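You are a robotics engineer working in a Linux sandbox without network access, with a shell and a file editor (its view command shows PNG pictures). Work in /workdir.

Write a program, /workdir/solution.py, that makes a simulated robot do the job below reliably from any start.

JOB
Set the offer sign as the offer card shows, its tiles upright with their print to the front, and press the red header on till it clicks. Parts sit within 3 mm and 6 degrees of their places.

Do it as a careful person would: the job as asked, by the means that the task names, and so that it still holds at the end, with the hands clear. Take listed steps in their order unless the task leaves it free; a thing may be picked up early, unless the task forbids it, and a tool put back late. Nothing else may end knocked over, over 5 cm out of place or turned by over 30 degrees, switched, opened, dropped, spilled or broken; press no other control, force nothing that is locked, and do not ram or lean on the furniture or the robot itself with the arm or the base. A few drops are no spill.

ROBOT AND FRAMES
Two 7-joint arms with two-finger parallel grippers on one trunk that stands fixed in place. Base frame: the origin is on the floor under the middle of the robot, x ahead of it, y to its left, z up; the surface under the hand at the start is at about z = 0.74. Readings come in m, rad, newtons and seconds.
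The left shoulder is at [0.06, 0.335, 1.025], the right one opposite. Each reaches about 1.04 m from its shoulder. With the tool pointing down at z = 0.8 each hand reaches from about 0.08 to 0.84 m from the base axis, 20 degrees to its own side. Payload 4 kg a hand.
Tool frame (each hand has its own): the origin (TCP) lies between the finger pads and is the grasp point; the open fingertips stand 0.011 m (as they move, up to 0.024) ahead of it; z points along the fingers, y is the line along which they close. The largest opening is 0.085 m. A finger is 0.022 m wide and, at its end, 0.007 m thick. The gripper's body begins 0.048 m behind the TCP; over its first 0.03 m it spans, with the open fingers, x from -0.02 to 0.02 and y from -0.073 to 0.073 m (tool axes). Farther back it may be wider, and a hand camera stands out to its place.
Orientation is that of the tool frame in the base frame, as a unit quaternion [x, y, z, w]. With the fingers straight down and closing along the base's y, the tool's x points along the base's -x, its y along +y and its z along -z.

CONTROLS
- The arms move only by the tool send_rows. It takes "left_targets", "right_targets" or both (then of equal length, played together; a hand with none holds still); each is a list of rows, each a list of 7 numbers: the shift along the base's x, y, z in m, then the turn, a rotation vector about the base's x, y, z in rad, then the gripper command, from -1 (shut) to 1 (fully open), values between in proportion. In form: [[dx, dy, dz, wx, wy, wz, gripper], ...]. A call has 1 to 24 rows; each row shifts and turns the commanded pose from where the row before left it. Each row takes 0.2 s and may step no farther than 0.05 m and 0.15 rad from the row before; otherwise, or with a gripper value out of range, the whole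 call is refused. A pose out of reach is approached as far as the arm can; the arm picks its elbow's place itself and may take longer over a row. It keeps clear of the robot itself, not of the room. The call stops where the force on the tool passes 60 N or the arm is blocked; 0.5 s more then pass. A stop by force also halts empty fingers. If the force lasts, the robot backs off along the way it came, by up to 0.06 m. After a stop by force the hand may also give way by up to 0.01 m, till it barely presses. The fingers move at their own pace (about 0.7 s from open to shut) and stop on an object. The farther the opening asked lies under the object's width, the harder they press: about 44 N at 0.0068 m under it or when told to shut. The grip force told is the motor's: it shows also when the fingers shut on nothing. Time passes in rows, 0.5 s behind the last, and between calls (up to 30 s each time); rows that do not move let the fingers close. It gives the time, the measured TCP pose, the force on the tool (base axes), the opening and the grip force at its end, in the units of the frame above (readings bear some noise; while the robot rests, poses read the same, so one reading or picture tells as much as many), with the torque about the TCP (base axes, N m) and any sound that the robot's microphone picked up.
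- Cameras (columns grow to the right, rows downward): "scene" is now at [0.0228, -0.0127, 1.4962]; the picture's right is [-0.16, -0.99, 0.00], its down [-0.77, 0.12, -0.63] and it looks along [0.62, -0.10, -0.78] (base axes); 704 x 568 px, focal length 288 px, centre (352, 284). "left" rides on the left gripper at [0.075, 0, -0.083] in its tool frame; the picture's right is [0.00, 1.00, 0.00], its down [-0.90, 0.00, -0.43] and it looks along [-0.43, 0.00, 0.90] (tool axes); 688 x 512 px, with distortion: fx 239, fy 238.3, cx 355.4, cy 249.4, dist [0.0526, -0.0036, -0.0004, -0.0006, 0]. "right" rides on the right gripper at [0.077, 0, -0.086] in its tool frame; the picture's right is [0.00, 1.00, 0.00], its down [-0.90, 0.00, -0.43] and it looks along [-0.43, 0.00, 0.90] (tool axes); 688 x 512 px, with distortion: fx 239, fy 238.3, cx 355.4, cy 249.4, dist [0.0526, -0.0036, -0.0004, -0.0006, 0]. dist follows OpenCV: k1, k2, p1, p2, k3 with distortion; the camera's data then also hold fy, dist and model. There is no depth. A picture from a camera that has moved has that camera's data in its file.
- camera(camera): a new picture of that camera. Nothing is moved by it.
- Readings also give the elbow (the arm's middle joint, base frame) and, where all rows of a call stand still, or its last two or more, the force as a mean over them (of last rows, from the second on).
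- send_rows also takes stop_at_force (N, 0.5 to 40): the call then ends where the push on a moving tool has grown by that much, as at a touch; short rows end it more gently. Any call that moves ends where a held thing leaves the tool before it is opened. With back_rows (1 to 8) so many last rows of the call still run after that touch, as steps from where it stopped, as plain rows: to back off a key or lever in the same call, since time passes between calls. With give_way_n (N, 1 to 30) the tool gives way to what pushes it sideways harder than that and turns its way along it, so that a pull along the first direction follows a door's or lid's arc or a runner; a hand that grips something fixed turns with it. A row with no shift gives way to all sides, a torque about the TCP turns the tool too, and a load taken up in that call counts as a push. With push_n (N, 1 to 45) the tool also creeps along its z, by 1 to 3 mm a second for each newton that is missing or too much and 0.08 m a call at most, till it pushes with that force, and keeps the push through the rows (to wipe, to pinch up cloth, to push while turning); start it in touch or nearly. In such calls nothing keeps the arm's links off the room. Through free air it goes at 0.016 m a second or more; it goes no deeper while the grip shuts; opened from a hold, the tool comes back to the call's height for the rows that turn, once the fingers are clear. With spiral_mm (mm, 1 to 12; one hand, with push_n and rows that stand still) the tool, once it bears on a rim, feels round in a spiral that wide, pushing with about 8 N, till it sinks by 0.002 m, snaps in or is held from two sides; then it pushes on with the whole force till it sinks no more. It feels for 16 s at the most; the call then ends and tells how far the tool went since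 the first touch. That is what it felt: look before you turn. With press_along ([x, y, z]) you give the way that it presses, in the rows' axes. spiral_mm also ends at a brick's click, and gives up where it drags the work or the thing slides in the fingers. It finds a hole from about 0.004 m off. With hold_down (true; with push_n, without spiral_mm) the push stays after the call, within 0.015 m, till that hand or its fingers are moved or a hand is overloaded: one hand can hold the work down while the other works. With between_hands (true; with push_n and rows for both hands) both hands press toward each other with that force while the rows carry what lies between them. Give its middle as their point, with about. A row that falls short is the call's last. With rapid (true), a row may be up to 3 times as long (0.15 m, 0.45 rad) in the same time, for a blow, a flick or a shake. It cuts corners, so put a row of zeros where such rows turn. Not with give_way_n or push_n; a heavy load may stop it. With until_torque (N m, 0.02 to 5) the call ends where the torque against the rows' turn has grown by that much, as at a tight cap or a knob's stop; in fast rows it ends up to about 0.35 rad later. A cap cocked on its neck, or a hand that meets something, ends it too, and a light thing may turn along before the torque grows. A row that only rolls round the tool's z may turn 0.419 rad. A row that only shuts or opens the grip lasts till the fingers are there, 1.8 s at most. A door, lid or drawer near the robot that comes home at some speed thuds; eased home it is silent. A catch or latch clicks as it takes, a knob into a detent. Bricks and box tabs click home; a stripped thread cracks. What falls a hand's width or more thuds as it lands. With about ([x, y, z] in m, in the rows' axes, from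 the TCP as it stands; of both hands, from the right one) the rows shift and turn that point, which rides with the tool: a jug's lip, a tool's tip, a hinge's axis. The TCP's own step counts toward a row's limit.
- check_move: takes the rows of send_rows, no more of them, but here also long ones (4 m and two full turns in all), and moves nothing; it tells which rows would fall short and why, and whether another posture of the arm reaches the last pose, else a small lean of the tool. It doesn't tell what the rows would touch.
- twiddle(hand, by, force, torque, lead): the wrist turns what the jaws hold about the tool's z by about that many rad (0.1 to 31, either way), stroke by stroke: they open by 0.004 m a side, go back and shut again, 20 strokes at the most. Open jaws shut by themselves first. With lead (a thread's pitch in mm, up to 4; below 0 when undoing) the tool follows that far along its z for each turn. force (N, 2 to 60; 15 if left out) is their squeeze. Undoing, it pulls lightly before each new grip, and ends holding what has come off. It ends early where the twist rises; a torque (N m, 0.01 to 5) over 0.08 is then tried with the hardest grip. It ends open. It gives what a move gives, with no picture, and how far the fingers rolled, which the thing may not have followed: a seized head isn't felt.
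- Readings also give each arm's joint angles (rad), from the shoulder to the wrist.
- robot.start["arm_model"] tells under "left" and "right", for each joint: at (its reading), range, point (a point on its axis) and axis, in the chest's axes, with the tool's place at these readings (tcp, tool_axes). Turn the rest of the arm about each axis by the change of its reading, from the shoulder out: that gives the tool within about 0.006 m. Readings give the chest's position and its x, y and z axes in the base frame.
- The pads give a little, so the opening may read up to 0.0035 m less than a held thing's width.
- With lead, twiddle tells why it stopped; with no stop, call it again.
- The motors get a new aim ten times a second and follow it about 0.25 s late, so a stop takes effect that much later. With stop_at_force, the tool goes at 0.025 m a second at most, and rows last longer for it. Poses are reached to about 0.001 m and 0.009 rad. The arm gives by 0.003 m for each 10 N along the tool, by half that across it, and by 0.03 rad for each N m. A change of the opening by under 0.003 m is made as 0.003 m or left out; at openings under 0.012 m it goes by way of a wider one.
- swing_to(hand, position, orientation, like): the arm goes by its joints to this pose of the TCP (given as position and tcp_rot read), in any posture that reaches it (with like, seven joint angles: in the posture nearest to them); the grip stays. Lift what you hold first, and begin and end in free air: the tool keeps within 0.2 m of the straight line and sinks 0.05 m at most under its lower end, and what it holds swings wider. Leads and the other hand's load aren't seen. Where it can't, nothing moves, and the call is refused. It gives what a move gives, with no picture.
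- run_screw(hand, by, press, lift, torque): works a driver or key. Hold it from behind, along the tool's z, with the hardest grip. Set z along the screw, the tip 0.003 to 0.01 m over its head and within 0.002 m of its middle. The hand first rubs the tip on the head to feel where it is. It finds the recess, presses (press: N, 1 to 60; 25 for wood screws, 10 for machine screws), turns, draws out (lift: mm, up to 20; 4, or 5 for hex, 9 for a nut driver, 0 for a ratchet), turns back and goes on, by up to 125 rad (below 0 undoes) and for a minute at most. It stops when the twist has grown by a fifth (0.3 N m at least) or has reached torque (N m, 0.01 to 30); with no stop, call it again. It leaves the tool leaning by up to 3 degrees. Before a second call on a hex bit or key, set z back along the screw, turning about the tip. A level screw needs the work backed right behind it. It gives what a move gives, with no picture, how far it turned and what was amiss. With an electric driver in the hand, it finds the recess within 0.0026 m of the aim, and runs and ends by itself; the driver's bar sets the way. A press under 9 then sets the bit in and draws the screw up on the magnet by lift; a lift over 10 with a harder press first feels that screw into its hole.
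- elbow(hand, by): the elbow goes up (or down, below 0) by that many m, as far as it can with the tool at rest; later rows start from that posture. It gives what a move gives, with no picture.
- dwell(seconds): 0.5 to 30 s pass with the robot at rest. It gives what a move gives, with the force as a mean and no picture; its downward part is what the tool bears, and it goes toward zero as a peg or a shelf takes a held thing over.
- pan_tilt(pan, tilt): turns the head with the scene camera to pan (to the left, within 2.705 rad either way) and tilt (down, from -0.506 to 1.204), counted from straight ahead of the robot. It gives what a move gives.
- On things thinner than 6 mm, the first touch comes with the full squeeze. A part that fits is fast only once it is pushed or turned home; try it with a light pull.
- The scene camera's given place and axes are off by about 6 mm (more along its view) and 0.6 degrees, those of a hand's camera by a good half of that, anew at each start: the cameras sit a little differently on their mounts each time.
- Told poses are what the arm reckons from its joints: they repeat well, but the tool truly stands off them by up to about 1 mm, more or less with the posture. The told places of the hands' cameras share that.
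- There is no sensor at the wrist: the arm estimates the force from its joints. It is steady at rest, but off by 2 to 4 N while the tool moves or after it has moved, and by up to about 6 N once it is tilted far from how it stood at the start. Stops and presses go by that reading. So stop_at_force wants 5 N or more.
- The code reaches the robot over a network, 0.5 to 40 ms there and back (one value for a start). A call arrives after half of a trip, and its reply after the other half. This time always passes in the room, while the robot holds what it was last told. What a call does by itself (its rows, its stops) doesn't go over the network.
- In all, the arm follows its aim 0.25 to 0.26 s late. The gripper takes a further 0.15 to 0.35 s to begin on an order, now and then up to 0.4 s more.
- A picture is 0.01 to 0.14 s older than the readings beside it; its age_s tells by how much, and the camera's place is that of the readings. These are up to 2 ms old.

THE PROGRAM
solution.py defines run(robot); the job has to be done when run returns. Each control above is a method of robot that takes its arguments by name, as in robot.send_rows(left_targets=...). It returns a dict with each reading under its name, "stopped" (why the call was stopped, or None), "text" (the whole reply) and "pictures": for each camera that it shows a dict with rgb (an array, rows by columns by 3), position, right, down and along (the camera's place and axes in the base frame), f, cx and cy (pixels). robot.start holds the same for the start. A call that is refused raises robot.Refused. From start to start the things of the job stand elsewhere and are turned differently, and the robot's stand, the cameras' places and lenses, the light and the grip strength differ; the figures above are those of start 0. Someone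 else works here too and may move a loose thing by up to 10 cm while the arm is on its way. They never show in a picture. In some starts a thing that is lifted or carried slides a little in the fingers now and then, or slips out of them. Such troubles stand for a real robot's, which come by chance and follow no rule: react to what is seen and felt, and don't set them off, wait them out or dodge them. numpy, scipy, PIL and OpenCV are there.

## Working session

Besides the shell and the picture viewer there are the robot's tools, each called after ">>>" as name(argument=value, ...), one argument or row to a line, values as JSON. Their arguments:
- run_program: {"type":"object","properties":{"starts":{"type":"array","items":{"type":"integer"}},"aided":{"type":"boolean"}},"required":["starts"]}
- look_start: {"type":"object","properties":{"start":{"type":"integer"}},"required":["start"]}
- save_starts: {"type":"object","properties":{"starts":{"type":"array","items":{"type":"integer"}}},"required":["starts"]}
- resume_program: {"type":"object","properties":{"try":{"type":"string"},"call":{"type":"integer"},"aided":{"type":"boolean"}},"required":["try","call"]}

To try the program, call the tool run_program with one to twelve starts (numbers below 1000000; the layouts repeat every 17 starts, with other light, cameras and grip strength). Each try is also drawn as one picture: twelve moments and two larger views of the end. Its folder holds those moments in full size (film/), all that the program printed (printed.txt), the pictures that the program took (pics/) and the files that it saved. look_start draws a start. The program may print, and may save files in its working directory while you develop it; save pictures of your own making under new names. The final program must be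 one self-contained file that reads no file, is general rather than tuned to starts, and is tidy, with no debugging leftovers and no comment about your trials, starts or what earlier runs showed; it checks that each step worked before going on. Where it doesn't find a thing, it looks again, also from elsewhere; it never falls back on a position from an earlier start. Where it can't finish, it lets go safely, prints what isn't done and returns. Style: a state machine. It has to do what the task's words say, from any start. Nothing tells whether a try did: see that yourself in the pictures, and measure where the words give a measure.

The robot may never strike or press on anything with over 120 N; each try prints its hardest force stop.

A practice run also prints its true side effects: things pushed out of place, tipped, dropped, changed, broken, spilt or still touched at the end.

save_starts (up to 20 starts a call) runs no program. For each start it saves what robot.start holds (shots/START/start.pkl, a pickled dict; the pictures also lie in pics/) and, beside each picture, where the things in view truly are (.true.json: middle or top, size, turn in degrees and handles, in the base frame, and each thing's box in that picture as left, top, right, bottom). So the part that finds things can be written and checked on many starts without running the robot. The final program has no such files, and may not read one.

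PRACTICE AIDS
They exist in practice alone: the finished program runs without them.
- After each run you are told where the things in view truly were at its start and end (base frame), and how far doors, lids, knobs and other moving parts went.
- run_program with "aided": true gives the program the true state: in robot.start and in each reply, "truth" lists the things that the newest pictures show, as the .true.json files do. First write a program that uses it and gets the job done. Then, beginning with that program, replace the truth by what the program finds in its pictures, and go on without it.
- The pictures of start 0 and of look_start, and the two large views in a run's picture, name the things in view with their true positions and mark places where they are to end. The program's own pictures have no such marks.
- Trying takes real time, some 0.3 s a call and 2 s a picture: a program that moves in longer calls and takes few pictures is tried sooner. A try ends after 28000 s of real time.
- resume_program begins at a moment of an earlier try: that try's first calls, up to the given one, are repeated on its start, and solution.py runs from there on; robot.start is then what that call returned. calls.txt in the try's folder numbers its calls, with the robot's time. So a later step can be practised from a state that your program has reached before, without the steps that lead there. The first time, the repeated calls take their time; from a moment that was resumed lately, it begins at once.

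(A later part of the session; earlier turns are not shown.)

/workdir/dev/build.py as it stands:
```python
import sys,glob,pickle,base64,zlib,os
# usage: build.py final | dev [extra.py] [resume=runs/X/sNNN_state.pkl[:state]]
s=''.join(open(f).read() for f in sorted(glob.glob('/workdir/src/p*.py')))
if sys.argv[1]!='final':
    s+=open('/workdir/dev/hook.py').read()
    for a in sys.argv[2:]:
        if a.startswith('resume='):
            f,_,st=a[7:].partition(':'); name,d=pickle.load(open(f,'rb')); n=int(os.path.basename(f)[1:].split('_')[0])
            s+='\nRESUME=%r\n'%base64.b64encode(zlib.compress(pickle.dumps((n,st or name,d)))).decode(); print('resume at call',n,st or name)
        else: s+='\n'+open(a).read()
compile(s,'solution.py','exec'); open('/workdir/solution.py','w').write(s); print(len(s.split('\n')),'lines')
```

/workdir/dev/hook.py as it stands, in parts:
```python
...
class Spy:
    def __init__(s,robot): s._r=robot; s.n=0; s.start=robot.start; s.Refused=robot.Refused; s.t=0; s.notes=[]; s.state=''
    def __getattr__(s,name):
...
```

>>> run_program(
  starts=[0],
)

```text
start 0: the program ran to its end; ended at 22 s after 8 calls; force stops 0; side effects: none; picture: runs/008_start0/film.png
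truly, at the start (base frame, m): letter n tile middle [0.535, 0.218, 0.769], turned -65.0 degrees; figure seven tile middle [0.565, 0.155, 0.769], turned -65.0 degrees; letter s tile middle [0.595, 0.092, 0.769], turned -65.0 degrees; stroke tile middle [0.612, 0.255, 0.769], turned -65.0 degrees; letter d tile middle [0.672, 0.128, 0.769], turned -65.0 degrees; letter l tile middle [0.688, 0.291, 0.769], turned -65.0 degrees; letter p tile middle [0.557, -0.287, 0.769], turned -114.0 degrees; letter y tile middle [0.528, -0.351, 0.769], turned -114.0 degrees; rupee tile middle [0.499, -0.414, 0.769], turned -114.0 degrees; letter i tile middle [0.634, -0.322, 0.769], turned -114.0 degrees; figure nine tile middle [0.605, -0.386, 0.769], turned -114.0 degrees; letter o tile middle [0.576, -0.449, 0.769], turned -114.0 degrees; red sign header middle [0.505, -0.072, 0.759], turned -63.0 degrees; figure six tile middle [0.642, 0.192, 0.769], turned -65.0 degrees; tile stand middle [0.642, 0.192, 0.748], turned -65.0 degrees; tile stand middle [0.605, -0.386, 0.748], turned -114.0 degrees
truly, at the end (base frame, m): letter n tile middle [0.535, 0.218, 0.769], turned -65.0 degrees; figure seven tile middle [0.565, 0.155, 0.769], turned -65.0 degrees; letter s tile middle [0.595, 0.092, 0.769], turned -65.0 degrees; stroke tile middle [0.612, 0.255, 0.769], turned -65.0 degrees; letter d tile middle [0.672, 0.128, 0.769], turned -65.0 degrees; letter l tile middle [0.688, 0.291, 0.769], turned -65.0 degrees; letter p tile middle [0.557, -0.287, 0.769], turned -114.0 degrees; letter y tile middle [0.528, -0.351, 0.769], turned -114.0 degrees; rupee tile middle [0.499, -0.414, 0.769], turned -114.0 degrees; letter i tile middle [0.634, -0.322, 0.769], turned -114.0 degrees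; figure nine tile middle [0.605, -0.386, 0.769], turned -114.0 degrees; letter o tile middle [0.576, -0.449, 0.769], turned -114.0 degrees; red sign header middle [0.505, -0.072, 0.759], turned -63.0 degrees; figure six tile middle [0.642, 0.192, 0.769], turned -65.0 degrees; tile stand middle [0.642, 0.192, 0.748], turned -65.0 degrees; tile stand middle [0.605, -0.386, 0.748], turned -114.0 degrees
Traceback (most recent call last):
  File "solution.py", line 1072, in run
    try: job.run()
         ~~~~~~~^^
  File "solution.py", line 989, in run
    state = self.step(state)
  File "solution.py", line 1050, in step
    nxt=_step(self,state)
  File "solution.py", line 983, in step
    return state()
  File "solution.py", line 753, in survey
    self.frame = self.search(self.nearest_hand(middle), FRAME, "dark", middle, spread)
                 ~~~~~~~~~~~^^^^^^^^^^^^^^^^^^^^^^^^^^^^^^^^^^^^^^^^^^^^^^^^^^^^^^^^^^
  File "solution.py", line 722, in search
    for view in self.lookouts(hand, middle):
                ~~~~~~~~~~~~~^^^^^^^^^^^^^^
  File "solution.py", line 718, in lookouts
    yield arm.look()
          ~~~~~~~~^^
  File "solution.py", line 1031, in look
    pickle.dump(d,open(name+'.pkl','wb')); cv2.imwrite(name+'.png',v.picture['rgb'][:,:,::-1]); log(f'  #{r.n} look',name)
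    ~~~~~~~~~~~^^^^^^^^^^^^^^^^^^^^^^^^^^
AttributeError: Can't get local object 'Spy.__getattr__.<locals>.call'
t 22.5 calls 8 cpu 2
```

```bash
cd /workdir && sed -i "s/s.notes=\[\]; s.state=''/s.notes=[]; s.state=''; s.truth=None/" dev/hook.py && python3 dev/build.py dev
```

```text
1075 lines
```

>>> run_program(
  starts=[0],
)

```text
start 0: the program ran to its end; ended at 580 s after 448 calls; force stops 0; side effects: none; picture: runs/009_start0/film.png
truly, at the start (base frame, m): letter n tile middle [0.535, 0.218, 0.769], turned -65.0 degrees; figure seven tile middle [0.565, 0.155, 0.769], turned -65.0 degrees; letter s tile middle [0.595, 0.092, 0.769], turned -65.0 degrees; stroke tile middle [0.612, 0.255, 0.769], turned -65.0 degrees; letter d tile middle [0.672, 0.128, 0.769], turned -65.0 degrees; letter l tile middle [0.688, 0.291, 0.769], turned -65.0 degrees; letter p tile middle [0.557, -0.287, 0.769], turned -114.0 degrees; letter y tile middle [0.528, -0.351, 0.769], turned -114.0 degrees; rupee tile middle [0.499, -0.414, 0.769], turned -114.0 degrees; letter i tile middle [0.634, -0.322, 0.769], turned -114.0 degrees; figure nine tile middle [0.605, -0.386, 0.769], turned -114.0 degrees; letter o tile middle [0.576, -0.449, 0.769], turned -114.0 degrees; red sign header middle [0.505, -0.072, 0.759], turned -63.0 degrees; figure six tile middle [0.642, 0.192, 0.769], turned -65.0 degrees; tile stand middle [0.642, 0.192, 0.748], turned -65.0 degrees; tile stand middle [0.605, -0.386, 0.748], turned -114.0 degrees
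truly, at the end (base frame, m): letter n tile middle [0.67, -0.085, 0.831], turned -90.0 degrees; figure seven tile middle [0.669, -0.084, 0.785], turned -90.0 degrees; letter s tile middle [0.67, -0.187, 0.877], turned -90.0 degrees; stroke tile middle [0.67, -0.187, 0.785], turned -90.0 degrees; letter d tile middle [0.67, -0.033, 0.877], turned -90.0 degrees; letter l tile middle [0.67, -0.136, 0.831], turned -90.0 degrees; letter p tile middle [0.67, -0.136, 0.877], turned -90.0 degrees; letter y tile middle [0.67, -0.187, 0.831], turned -90.0 degrees; rupee tile middle [0.67, -0.033, 0.785], turned -90.0 degrees; letter i tile middle [0.67, -0.084, 0.877], turned -90.0 degrees; figure nine tile middle [0.67, -0.136, 0.785], turned -90.0 degrees; letter o tile middle [0.67, -0.033, 0.831], turned -90.0 degrees; red sign header middle [0.67, -0.11, 0.925], turned -90.0 degrees; figure six tile middle [0.642, 0.191, 0.769], turned -65.0 degrees; tile stand middle [0.607, -0.382, 0.748], turned -115.0 degrees; tile stand middle [0.642, 0.19, 0.748], turned -65.0 degrees
Not done: the step 'press_header' keeps failing; 0 tiles are missing and the header isn't on.
t 580.4 calls 448 cpu 18 #44 insert_tile: thud; #62 insert_tile: thud; #80 insert_tile: thud; #98 insert_tile: thud; #116 insert_tile: thud; #156 insert_tile: thud; #172 insert_tile: thud; #214 insert_tile: thud; #341 press_header: snap; again press_header/0; again press_header/0; again press_header/0; again press_header/0; again press_header/0
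```

```bash
cd /workdir && L=runs/009_start0/log.txt && sed -n 1,75p $L | cut -c1-210 && echo ... && awk '/STATE find_header/,0' $L | head -75 | cut -c1-230
```

```text
STATE calibrate after call 0 t 0 open 12
  #1 swing_to {} t 8.3 ('l', [0.4999, 0.31, 1.0502], 'F', [0.6, 1.7, 3.6], 'gap', 0.0852, 'elb', [0.08, 0.32, 1.45])  
  #2 send_rows {'left_targets': 2} t 9.2 ('l', [0.4999, 0.3099, 1.0502], 'F', [0.6, 1.8, 3.6], 'gap', 0.0852, 'elb', [0.08, 0.32, 1.45])  
    fit ? black 0.83 [ 0.5  2.  11.3  2.4  2.9 -3. ] at [0.0005 0.002  0.0113]
  #3 swing_to {} t 17.2 ('r', [0.5, -0.31, 1.0498], 'F', [1.7, 0.0, 0.5], 'gap', 0.0852, 'elb', [0.08, -0.34, 1.44])  
  #4 send_rows {'right_targets': 2} t 18.1 ('r', [0.5002, -0.3096, 1.0499], 'F', [1.7, -0.1, 0.5], 'gap', 0.0852, 'elb', [0.08, -0.34, 1.44])  
    fit ? black 0.83 [-1.7 -2.2 -4.1  1.5  2.1  1.4] at [-0.0017 -0.0022 -0.0041]
STATE survey after call 4 t 18.1 open 12
  #6 swing_to {} t 21.5 ('r', [0.5347, -0.1018, 1.0499], 'F', [2.1, 0.4, 1.1], 'gap', 0.0852, 'elb', [0.16, -0.27, 1.43])  
  #7 send_rows {'right_targets': 2} t 22.4 ('r', [0.5348, -0.102, 1.0502], 'F', [2.3, 0.4, 1.2], 'gap', 0.0852, 'elb', [0.16, -0.27, 1.43])  
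  #8 look v008_survey_r
    fit FRAME dark 1.0 [ 1.1  0.7 -0.3  1.9 -0.9 -3.4] at [ 0.6717 -0.1072  0.7397]
STATE read_offer after call 8 t 22.4 open 12
  #9 swing_to {} t 26.5 ('r', [0.4995, -0.4176, 1.0499], 'F', [1.2, -0.1, -0.6], 'gap', 0.0852, 'elb', [0.09, -0.34, 1.44])  
  #10 send_rows {'right_targets': 2} t 27.4 ('r', [0.4998, -0.4173, 1.0499], 'F', [1.2, -0.2, -0.5], 'gap', 0.0852, 'elb', [0.09, -0.34, 1.44])  
  #11 swing_to {} t 31.7 ('l', [0.6304, 0.1919, 0.9902], 'F', [-1.6, 1.9, 3.2], 'gap', 0.0852, 'elb', [0.2, 0.23, 1.41])  
  #12 send_rows {'left_targets': 2} t 32.6 ('l', [0.6306, 0.1913, 0.9536], 'F', [-0.2, 3.7, 3.8], 'gap', 0.0852, 'elb', [0.23, 0.21, 1.39])  
  #13 look v013_read_offer_l
STATE read_tiles after call 13 t 32.6 open 12
  #14 send_rows {'left_targets': 1} t 33.5 ('l', [0.6307, 0.1921, 0.99], 'F', [-0.7, 3.3, 4.5], 'gap', 0.0852, 'elb', [0.2, 0.23, 1.41])  
  #15 swing_to {} t 38.0 ('l', [0.5163, 0.2033, 1.05], 'F', [-0.3, 1.3, 2.0], 'gap', 0.0852, 'elb', [0.11, 0.31, 1.44])  
  #16 send_rows {'left_targets': 2} t 38.9 ('l', [0.5163, 0.2034, 1.0498], 'F', [-0.3, 1.3, 1.9], 'gap', 0.0852, 'elb', [0.11, 0.31, 1.44])  
  #17 look v017_read_tiles_l
    fit STAND wood 0.87 [ 1.5 -0.5 -0.9 -1.1 -0.  -7.9] at [0.6455 0.1901 0.7391]
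  #18 swing_to {} t 45.2 ('l', [0.5648, 0.1526, 0.99], 'F', [0.7, 1.4, 4.0], 'gap', 0.0852, 'elb', [0.19, 0.24, 1.41])  
  #19 send_rows {'left_targets': 3} t 46.3 ('l', [0.5651, 0.1527, 0.9216], 'F', [-1.2, 1.7, 2.6], 'gap', 0.0852, 'elb', [0.22, 0.2, 1.39])  
  #20 look v020_read_tiles_l
  #21 send_rows {'left_targets': 2} t 47.8 ('l', [0.5652, 0.1533, 0.9901], 'F', [-0.5, 3.5, 2.5], 'gap', 0.0852, 'elb', [0.19, 0.24, 1.41])  
  #22 swing_to {} t 53.6 ('l', [0.4999, 0.2032, 1.05], 'F', [2.6, 1.2, 3.6], 'gap', 0.0852, 'elb', [0.09, 0.29, 1.44])  
  #23 send_rows {'left_targets': 2} t 54.5 ('l', [0.4999, 0.2029, 1.0502], 'F', [2.9, 1.2, 3.4], 'gap', 0.0852, 'elb', [0.09, 0.29, 1.44])  
  #24 swing_to {} t 59.9 ('r', [0.4772, -0.3771, 1.0498], 'F', [1.6, 0.4, 0.1], 'gap', 0.0852, 'elb', [0.07, -0.28, 1.44])  
  #25 send_rows {'right_targets': 2} t 60.8 ('r', [0.4773, -0.3771, 1.0498], 'F', [1.6, 0.4, 0.1], 'gap', 0.0852, 'elb', [0.07, -0.28, 1.44])  
  #26 look v026_read_tiles_r
    fit STAND wood 0.88 [-0.1 -0.2 -1.7  0.5  1.  -1.1] at [ 0.6074 -0.3831  0.7383]
  #27 swing_to {} t 66.7 ('r', [0.5147, -0.3435, 0.9899], 'F', [1.3, -1.4, 1.2], 'gap', 0.0852, 'elb', [0.11, -0.32, 1.44])  
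  #28 send_rows {'right_targets': 3} t 68.1 ('r', [0.5148, -0.3435, 0.9224], 'F', [1.4, 0.2, 0.9], 'gap', 0.0852, 'elb', [0.17, -0.3, 1.43])  
  #29 look v029_read_tiles_r
STATE pick_tile after call 29 t 68.1 open 12
  #30 send_rows {'right_targets': 2} t 70.2 ('r', [0.514, -0.3437, 0.9897], 'F', [1.7, -0.7, 1.1], 'gap', 0.0624, 'elb', [0.11, -0.33, 1.44])  
  #31 swing_to {} t 76.1 ('r', [0.4975, -0.4104, 0.9899], 'F', [1.0, -0.2, -1.1], 'gap', 0.0624, 'elb', [0.13, -0.31, 1.44])  
  #32 send_rows {'right_targets': 5} t 77.6 ('r', [0.4971, -0.4101, 0.8453], 'F', [1.5, -0.3, -0.6], 'gap', 0.0624, 'elb', [0.24, -0.3, 1.4])  
  #33 look v033_pick_tile_r
    fit STAND wood 0.83 [ 0.2 -0.5 -1.3  2.7 -0.3  1.8] at [ 0.6074 -0.3836  0.7387]
    fit STANDING_TILE yellow 1.0 [ 0.  -0.9 -1.1  0.1 -1.   5.5] at [ 0.5007 -0.4124  0.7679]
  #34 send_rows {'right_targets': 6, 'stop_at_force': 10} t 80.2 ('r', [0.4975, -0.4107, 0.7936], 'F', [1.0, 0.1, -0.4], 'gap', 0.0624, 'elb', [0.29, -0.32, 1.38])  
  #35 look v035_pick_tile_r
    fit STAND wood 0.5 [-0.4 -0.7 -0.  -4.9  2.8 -5.1] at [ 0.6068 -0.3836  0.74  ]
    fit STANDING_TILE yellow 1.0 [-0.4 -1.2 -2.5  0.1 -2.   1.7] at [ 0.5002 -0.4126  0.7665]
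  #36 send_rows {'right_targets': 1} t 82.2 ('r', [0.4973, -0.411, 0.7939], 'F', [0.4, -0.6, -0.3], 'gap', 0.0439, 'elb', [0.29, -0.32, 1.38])  
  #37 send_rows {'right_targets': 4} t 83.5 ('r', [0.4971, -0.4108, 0.8197], 'F', [1.8, -0.7, -0.2], 'gap', 0.0439, 'elb', [0.27, -0.32, 1.39])  
STATE carry_tile after call 37 t 83.5 open 12
  #38 send_rows {'right_targets': 17} t 87.5 ('r', [0.6675, -0.0298, 0.981], 'F', [1.4, 0.0, 0.4], 'gap', 0.0439, 'elb', [0.27, -0.15, 1.34])  
STATE insert_tile after call 38 t 87.5 open 12
  #39 look v039_insert_tile_r
    fit FRAME dark 0.8 [ 0.1 -0.1  0.4  5.2 -4.7 -2.6] at [ 0.6719 -0.1073  0.7404]
    fit TILE any 0.68 [ 0.6  1.3  0.   4.8  4.6 -8.6] at [ 0.6715 -0.0285  0.9536]
  #40 send_rows {'right_targets': 1} t 88.4 ('r', [0.6662, -0.0325, 0.973], 'F', [0.8, -0.2, -0.3], 'gap', 0.0439, 'elb', [0.27, -0.15, 1.34])  
  #41 look v041_insert_tile_r
    fit FRAME dark 0.85 [-0.   0.2  0.6  5.8 -4.9 -1.1] at [ 0.6717 -0.107   0.7406]
    fit TILE any 0.69 [-0.2  0.5 -0.3  6.6  2.4 -1.5] at [ 0.67   -0.0307  0.9454]
  #42 send_rows {'right_targets': 1} t 89.3 ('r', [0.666, -0.0323, 0.9731], 'F', [2.7, -0.3, -0.6], 'gap', 0.0439, 'elb', [0.27, -0.15, 1.34])  
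  #43 send_rows {'right_targets': 6, 'stop_at_force': 8} t 91.0 ('r', [0.6663, -0.0326, 0.9472], 'F', [0.2, 0.2, 1.1], 'gap', 0.0439, 'elb', [0.27, -0.14, 1.33])  
  #44 send_rows {'right_targets': 1} t 92.1 ('r', [0.6663, -0.0326, 0.9473], 'F', [0.1, 0.2, 1.3], 'gap', 0.0568, 'elb', [0.27, -0.14, 1.34])  thud
STATE check_tile after call 44 t 92.1 open 12
  #45 send_rows {'right_targets': 8} t 94.4 ('r', [0.4916, -0.147, 0.9903], 'F', [2.0, -0.2, -0.1], 'gap', 0.0568, 'elb', [0.1, -0.26, 1.44])  
  #46 look v046_check_tile_r
    fit FRAME dark 1.0 [ 0.2 -0.5  0.2  1.3 -2.7  0.5] at [ 0.672  -0.1077  0.7402]
STATE pick_tile after call 46 t 94.4 open 11
  #47 swing_to {} t 99.0 ('r', [0.5001, -0.417, 1.05], 'F', [1.2, 0.3, -1.0], 'gap', 0.0568, 'elb', [0.09, -0.34, 1.45])  
  #48 send_rows {'right_targets': 2} t 100.0 ('r', [0.5002, -0.417, 1.05], 'F', [1.2, 0.2, -1.0], 'gap', 0.0568, 'elb', [0.09, -0.34, 1.45])  
  #49 swing_to {} t 102.8 ('l', [0.5646, 0.1517, 0.99], 'F', [0.6, 1.9, 2.2], 'gap', 0.0852, 'elb', [0.19, 0.21, 1.41])  
  #50 send_rows {'left_targets': 5} t 104.7 ('l', [0.5643, 0.1517, 0.8441], 'F', [1.0, 2.4, 4.6], 'gap', 0.0624, 'elb', [0.24, 0.15, 1.36])  
  #51 look v051_pick_tile_l
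    fit STAND wood 0.84 [-1.5  1.  -1.1 -2.  -2.8 -0.3] at [0.6437 0.1903 0.7389]
    fit STANDING_TILE yellow 1.0 [-1.6  1.1 -0.7  0.  -6.5  2.1] at [0.5668 0.1538 0.7683]
...
STATE find_header after call 312 t 426.2 open 0
  #313 swing_to {} t 429.3 ('l', [0.5, 0.2031, 1.0496], 'F', [0.7, -0.5, 3.4], 'gap', 0.0568, 'elb', [0.1, 0.32, 1.44])  
  #314 send_rows {'left_targets': 2} t 430.2 ('l', [0.5, 0.2027, 1.0498], 'F', [0.6, -0.6, 3.4], 'gap', 0.0568, 'elb', [0.1, 0.32, 1.44])  
  #316 swing_to {} t 435.4 ('r', [0.378, -0.0672, 1.0496], 'F', [2.2, -1.4, 0.0], 'gap', 0.0568, 'elb', [0.08, -0.31, 1.44])  
  #317 send_rows {'right_targets': 2} t 436.3 ('r', [0.3781, -0.0674, 1.0495], 'F', [2.2, -1.4, 0.0], 'gap', 0.0568, 'elb', [0.08, -0.31, 1.44])  
  #318 look v318_find_header_r
    fit ? red 0.87 [-0.9  0.3 -0.7  0.9 -3.5 -0.5] at [ 0.5059 -0.0691  0.7583]
    fit ? red 0.46 [ -2.7  -3.3   0.1  -0.2  -0.  -11.1] at [ 0.5048 -0.0742  0.7531]
STATE pick_header after call 318 t 436.3 open 0
  #319 swing_to {} t 445.6 ('r', [0.5059, -0.0701, 0.9899], 'F', [-0.9, -0.6, -0.8], 'gap', 0.0568, 'elb', [0.29, -0.29, 1.38])  
  #320 send_rows {'right_targets': 5} t 447.3 ('r', [0.5062, -0.0699, 0.8321], 'F', [1.3, -0.4, -1.0], 'gap', 0.0568, 'elb', [0.35, -0.28, 1.33])  
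  #321 look v321_pick_header_r
    fit HEADER red 0.97 [-2.   0.  -3.2 -3.7 -0.4 -5.8] at [ 0.5042 -0.07    0.7551]
  #322 send_rows {'right_targets': 7, 'stop_at_force': 10} t 450.4 ('r', [0.5043, -0.0706, 0.7679], 'F', [-0.6, -0.5, 0.6], 'gap', 0.0568, 'elb', [0.38, -0.28, 1.3])  
  #323 look v323_pick_header_r
    fit HEADER red 0.97 [-0.2 -1.   2.   0.5 -0.7  4. ] at [ 0.5044 -0.071   0.7571]
  #324 send_rows {'right_targets': 1} t 451.8 ('r', [0.5042, -0.0707, 0.7688], 'F', [1.0, -3.0, 0.2], 'gap', 0.0264, 'elb', [0.38, -0.28, 1.3])  
  #325 send_rows {'right_targets': 3} t 452.9 ('r', [0.5042, -0.071, 0.7887], 'F', [1.9, -0.6, -0.7], 'gap', 0.0264, 'elb', [0.37, -0.28, 1.31])  
STATE set_header after call 325 t 452.9 open 0
  #326 send_rows {'right_targets': 12} t 455.8 ('r', [0.6282, -0.1073, 0.9606], 'F', [1.1, 0.1, -0.3], 'gap', 0.0264, 'elb', [0.34, -0.29, 1.34])  
  #327 look v327_set_header_r
    fit HEADER red 1.0 [-0.6 -0.1  0.3 -2.1  0.8  0.7] at [ 0.6277 -0.1078  0.9492]
    fit FRAME dark 0.52 [-2.5 -0.9 -0.3  1.7  0.5 -0.1] at [ 0.6692 -0.1081  0.7397]
  #328 send_rows {'right_targets': 6} t 457.7 ('r', [0.67, -0.1084, 0.9485], 'F', [0.7, -0.3, -1.5], 'gap', 0.0264, 'elb', [0.37, -0.29, 1.3])  
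  #329 send_rows {'right_targets': 6, 'stop_at_force': 10} t 459.4 ('r', [0.6703, -0.1082, 0.9359], 'F', [-0.6, 0.0, 5.6], 'gap', 0.026, 'elb', [0.37, -0.29, 1.3])  
  #330 send_rows {'right_targets': 1} t 461.2 ('r', [0.6702, -0.1082, 0.9359], 'F', [1.3, 0.8, 0.3], 'gap', 0.0553, 'elb', [0.37, -0.29, 1.3])  
  #331 send_rows {'right_targets': 2} t 462.1 ('r', [0.6704, -0.1082, 0.9817], 'F', [0.2, -0.6, -0.5], 'gap', 0.0553, 'elb', [0.37, -0.29, 1.31])  
STATE press_header after call 331 t 462.1 open 0
  #332 send_rows {'right_targets': 1} t 463.3 ('r', [0.6706, -0.1078, 0.9895], 'F', [1.5, 0.5, 0.2], 'gap', 0.0, 'elb', [0.37, -0.29, 1.31])  
  #333 swing_to {} t 469.7 ('r', [0.6593, -0.1074, 0.9911], 'F', [2.7, -0.6, -0.4], 'gap', 0.0, 'elb', [0.23, -0.21, 1.39])  
  #334 send_rows {'right_targets': 2} t 470.6 ('r', [0.6593, -0.1074, 0.991], 'F', [2.8, -0.7, -0.4], 'gap', 0.0, 'elb', [0.23, -0.21, 1.39])  
  #335 send_rows {'right_targets': 7, 'stop_at_force': 8} t 472.5 ('r', [0.6598, -0.1075, 0.9711], 'F', [1.9, -0.7, 6.8], 'gap', 0.0, 'elb', [0.23, -0.2, 1.39])  
  #336 send_rows {'right_targets': 1} t 473.2 ('r', [0.6597, -0.1074, 0.9711], 'F', [1.5, -0.9, 8.3], 'gap', 0.0, 'elb', [0.23, -0.2, 1.39])  
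  #337 send_rows {'right_targets': 1} t 473.9 ('r', [0.6597, -0.1074, 0.971], 'F', [0.8, -1.3, 10.8], 'gap', 0.0, 'elb', [0.23, -0.2, 1.39])  
  #338 send_rows {'right_targets': 1} t 474.6 ('r', [0.6597, -0.1074, 0.971], 'F', [0.6, -1.3, 11.9], 'gap', 0.0, 'elb', [0.23, -0.2, 1.39])  
  #339 send_rows {'right_targets': 1} t 475.4 ('r', [0.6597, -0.1074, 0.971], 'F', [0.2, -1.6, 13.3], 'gap', 0.0, 'elb', [0.23, -0.2, 1.39])  
  #340 send_rows {'right_targets': 1} t 476.1 ('r', [0.6597, -0.1074, 0.9708], 'F', [-0.7, -2.0, 15.6], 'gap', 0.0, 'elb', [0.23, -0.2, 1.39])  
  #341 send_rows {'right_targets': 1} t 476.8 ('r', [0.6593, -0.1079, 0.97], 'F', [-1.2, -2.9, 17.0], 'gap', 0.0, 'elb', [0.23, -0.2, 1.39])  snap
  #342 send_rows {'right_targets': 1} t 477.5 ('r', [0.6593, -0.1079, 0.97], 'F', [-3.6, -4.0, 19.7], 'gap', 0.0, 'elb', [0.23, -0.2, 1.39])  
  #343 send_rows {'right_targets': 1} t 478.2 ('r', [0.6593, -0.1079, 0.97], 'F', [-4.1, -4.2, 21.0], 'gap', 0.0, 'elb', [0.23, -0.2, 1.39])  
  #344 send_rows {'right_targets': 1} t 478.9 ('r', [0.6592, -0.1079, 0.9699], 'F', [-5.1, -4.7, 23.5], 'gap', 0.0, 'elb', [0.23, -0.2, 1.39])  
  #345 send_rows {'right_targets': 1} t 479.6 ('r', [0.6592, -0.1079, 0.9699], 'F', [-5.6, -4.9, 24.8], 'gap', 0.0, 'elb', [0.23, -0.2, 1.39])  
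  #346 send_rows {'right_targets': 1} t 480.3 ('r', [0.6592, -0.1079, 0.9699], 'F', [-6.6, -5.4, 27.2], 'gap', 0.0, 'elb', [0.23, -0.2, 1.39])  
  #347 send_rows {'right_targets': 1} t 481.0 ('r', [0.6591, -0.1079, 0.9699], 'F', [-7.2, -5.7, 28.6], 'gap', 0.0, 'elb', [0.23, -0.2, 1.39])  
  #348 send_rows {'right_targets': 1} t 481.7 ('r', [0.6591, -0.1079, 0.9699], 'F', [-8.1, -6.2, 30.9], 'gap', 0.0, 'elb', [0.23, -0.2, 1.39])  
  #349 send_rows {'right_targets': 1} t 482.4 ('r', [0.6591, -0.1079, 0.9699], 'F', [-8.7, -6.4, 32.3], 'gap', 0.0, 'elb', [0.23, -0.2, 1.39])  
  #350 send_rows {'right_targets': 6} t 484.1 ('r', [0.6587, -0.1068, 1.0004], 'F', [1.9, -0.9, -0.1], 'gap', 0.0, 'elb', [0.23, -0.21, 1.39])  
  #351 send_rows {'right_targets': 1} t 485.7 ('r', [0.6586, -0.1071, 1.0002], 'F', [1.3, -1.0, -0.9], 'gap', 0.0852, 'elb', [0.23, -0.21, 1.39])  
STATE press_header after call 351 t 485.7 open 0
  #352 swing_to {} t 486.5 ('r', [0.6591, -0.107, 0.9909], 'F', [0.5, 0.7, -0.5], 'gap', 0.0852, 'elb', [0.23, -0.21, 1.39])  
  #353 send_rows {'right_targets': 2} t 488.4 ('r', [0.6591, -0.1071, 0.9908], 'F', [0.5, 0.6, -0.6], 'gap', 0.0, 'elb', [0.23, -0.21, 1.39])  
  #354 send_rows {'right_targets': 7, 'stop_at_force': 8} t 490.3 ('r', [0.6594, -0.1075, 0.9702], 'F', [0.7, -1.8, 5.9], 'gap', 0.0, 'elb', [0.24, -0.2, 1.39])  
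  #355 send_rows {'right_targets': 1} t 491.0 ('r', [0.6594, -0.1075, 0.9702], 'F', [0.1, -2.0, 7.4], 'gap', 0.0, 'elb', [0.24, -0.2, 1.39])  
  #356 send_rows {'right_targets': 1} t 491.7 ('r', [0.6594, -0.1075, 0.9702], 'F', [-0.9, -2.4, 10.2], 'gap', 0.0, 'elb', [0.24, -0.2, 1.39])  
  #357 send_rows {'right_targets': 1} t 492.4 ('r', [0.6594, -0.1075, 0.9702], 'F', [-1.0, -2.5, 11.2], 'gap', 0.0, 'elb', [0.24, -0.2, 1.39])  
  #358 send_rows {'right_targets': 1} t 493.1 ('r', [0.6593, -0.1076, 0.9701], 'F', [-1.8, -2.8, 13.9], 'gap', 0.0, 'elb', [0.23, -0.2, 1.39])  
  #359 send_rows {'right_targets': 1} t 493.8 ('r', [0.6593, -0.1076, 0.9701], 'F', [-2.0, -3.0, 14.9], 'gap', 0.0, 'elb', [0.23, -0.2, 1.39])  
  #360 send_rows {'right_targets': 1} t 494.5 ('r', [0.6593, -0.1076, 0.9701], 'F', [-2.5, -3.2, 16.3], 'gap', 0.0, 'elb', [0.23, -0.2, 1.39])  
  #361 send_rows {'right_targets': 1} t 495.2 ('r', [0.6593, -0.1076, 0.9701], 'F', [-3.3, -3.5, 18.6], 'gap', 0.0, 'elb', [0.23, -0.2, 1.39])  
  #362 send_rows {'right_targets': 1} t 495.9 ('r', [0.6592, -0.1076, 0.9701], 'F', [-3.8, -3.8, 20.0], 'gap', 0.0, 'elb', [0.23, -0.2, 1.39])  
  #363 send_rows {'right_targets': 1} t 496.6 ('r', [0.6592, -0.1076, 0.97], 'F', [-4.8, -4.2, 22.4], 'gap', 0.0, 'elb', [0.23, -0.2, 1.39])  
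  #364 send_rows {'right_targets': 1} t 497.4 ('r', [0.6592, -0.1076, 0.97], 'F', [-5.4, -4.5, 23.8], 'gap', 0.0, 'elb', [0.23, -0.2, 1.39])  
  #365 send_rows {'right_targets': 1} t 498.1 ('r', [0.6591, -0.1076, 0.97], 'F', [-6.4, -5.0, 26.2], 'gap', 0.0, 'elb', [0.23, -0.2, 1.39])  
  #366 send_rows {'right_targets': 1} t 498.8 ('r', [0.6591, -0.1076, 0.97], 'F', [-6.8, -5.3, 27.5], 'gap', 0.0, 'elb', [0.23, -0.2, 1.39])  
  #367 send_rows {'right_targets': 1} t 499.5 ('r', [0.6591, -0.1077, 0.97], 'F', [-8.0, -5.8, 29.9], 'gap', 0.0, 'elb', [0.23, -0.2, 1.39])  
  #368 send_rows {'right_targets': 1} t 500.2 ('r', [0.659, -0.1077, 0.97], 'F', [-8.3, -6.1, 31.1], 'gap', 0.0, 'elb', [0.23, -0.2, 1.39])  
  #369 send_rows {'right_targets': 6} t 501.9 ('r', [0.6589, -0.1071, 1.0004], 'F', [2.4, -0.1, -0.2], 'gap', 0.0, 'elb', [0.23, -0.21, 1.39])  
  #370 send_rows {'right_targets': 1} t 503.6 ('r', [0.659, -0.1072, 1.0001], 'F', [2.3, 0.0, -0.3], 'gap', 0.0852, 'elb', [0.23, -0.21, 1.39])  
STATE press_header after call 370 t 503.6 open 0
  #371 swing_to {} t 504.4 ('r', [0.659, -0.1074, 0.9912], 'F', [2.6, -0.5, -0.6], 'gap', 0.0852, 'elb', [0.23, -0.21, 1.39])  
  #372 send_rows {'right_targets': 2} t 506.3 ('r', [0.659, -0.1071, 0.9902], 'F', [2.2, -1.4, -0.8], 'gap', 0.0, 'elb', [0.23, -0.21, 1.39])  
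  #373 send_rows {'right_targets': 7, 'stop_at_force': 8} t 508.8 ('r', [0.6591, -0.1074, 0.9702], 'F', [1.8, -0.7, 0.2], 'gap', 0.0, 'elb', [0.24, -0.2, 1.39]) stopped in row 7 (right hand): the force on the tool changed by as mu
  #374 send_rows {'right_targets': 1} t 509.5 ('r', [0.6591, -0.1074, 0.9701], 'F', [1.4, -0.9, 2.6], 'gap', 0.0, 'elb', [0.23, -0.2, 1.39])  
  #375 send_rows {'right_targets': 1} t 510.2 ('r', [0.659, -0.1074, 0.9701], 'F', [1.0, -1.0, 4.1], 'gap', 0.0, 'elb', [0.23, -0.2, 1.39])  
  #376 send_rows {'right_targets': 1} t 510.9 ('r', [0.659, -0.1074, 0.9701], 'F', [0.3, -1.3, 6.5], 'gap', 0.0, 'elb', [0.23, -0.2, 1.39])  
```

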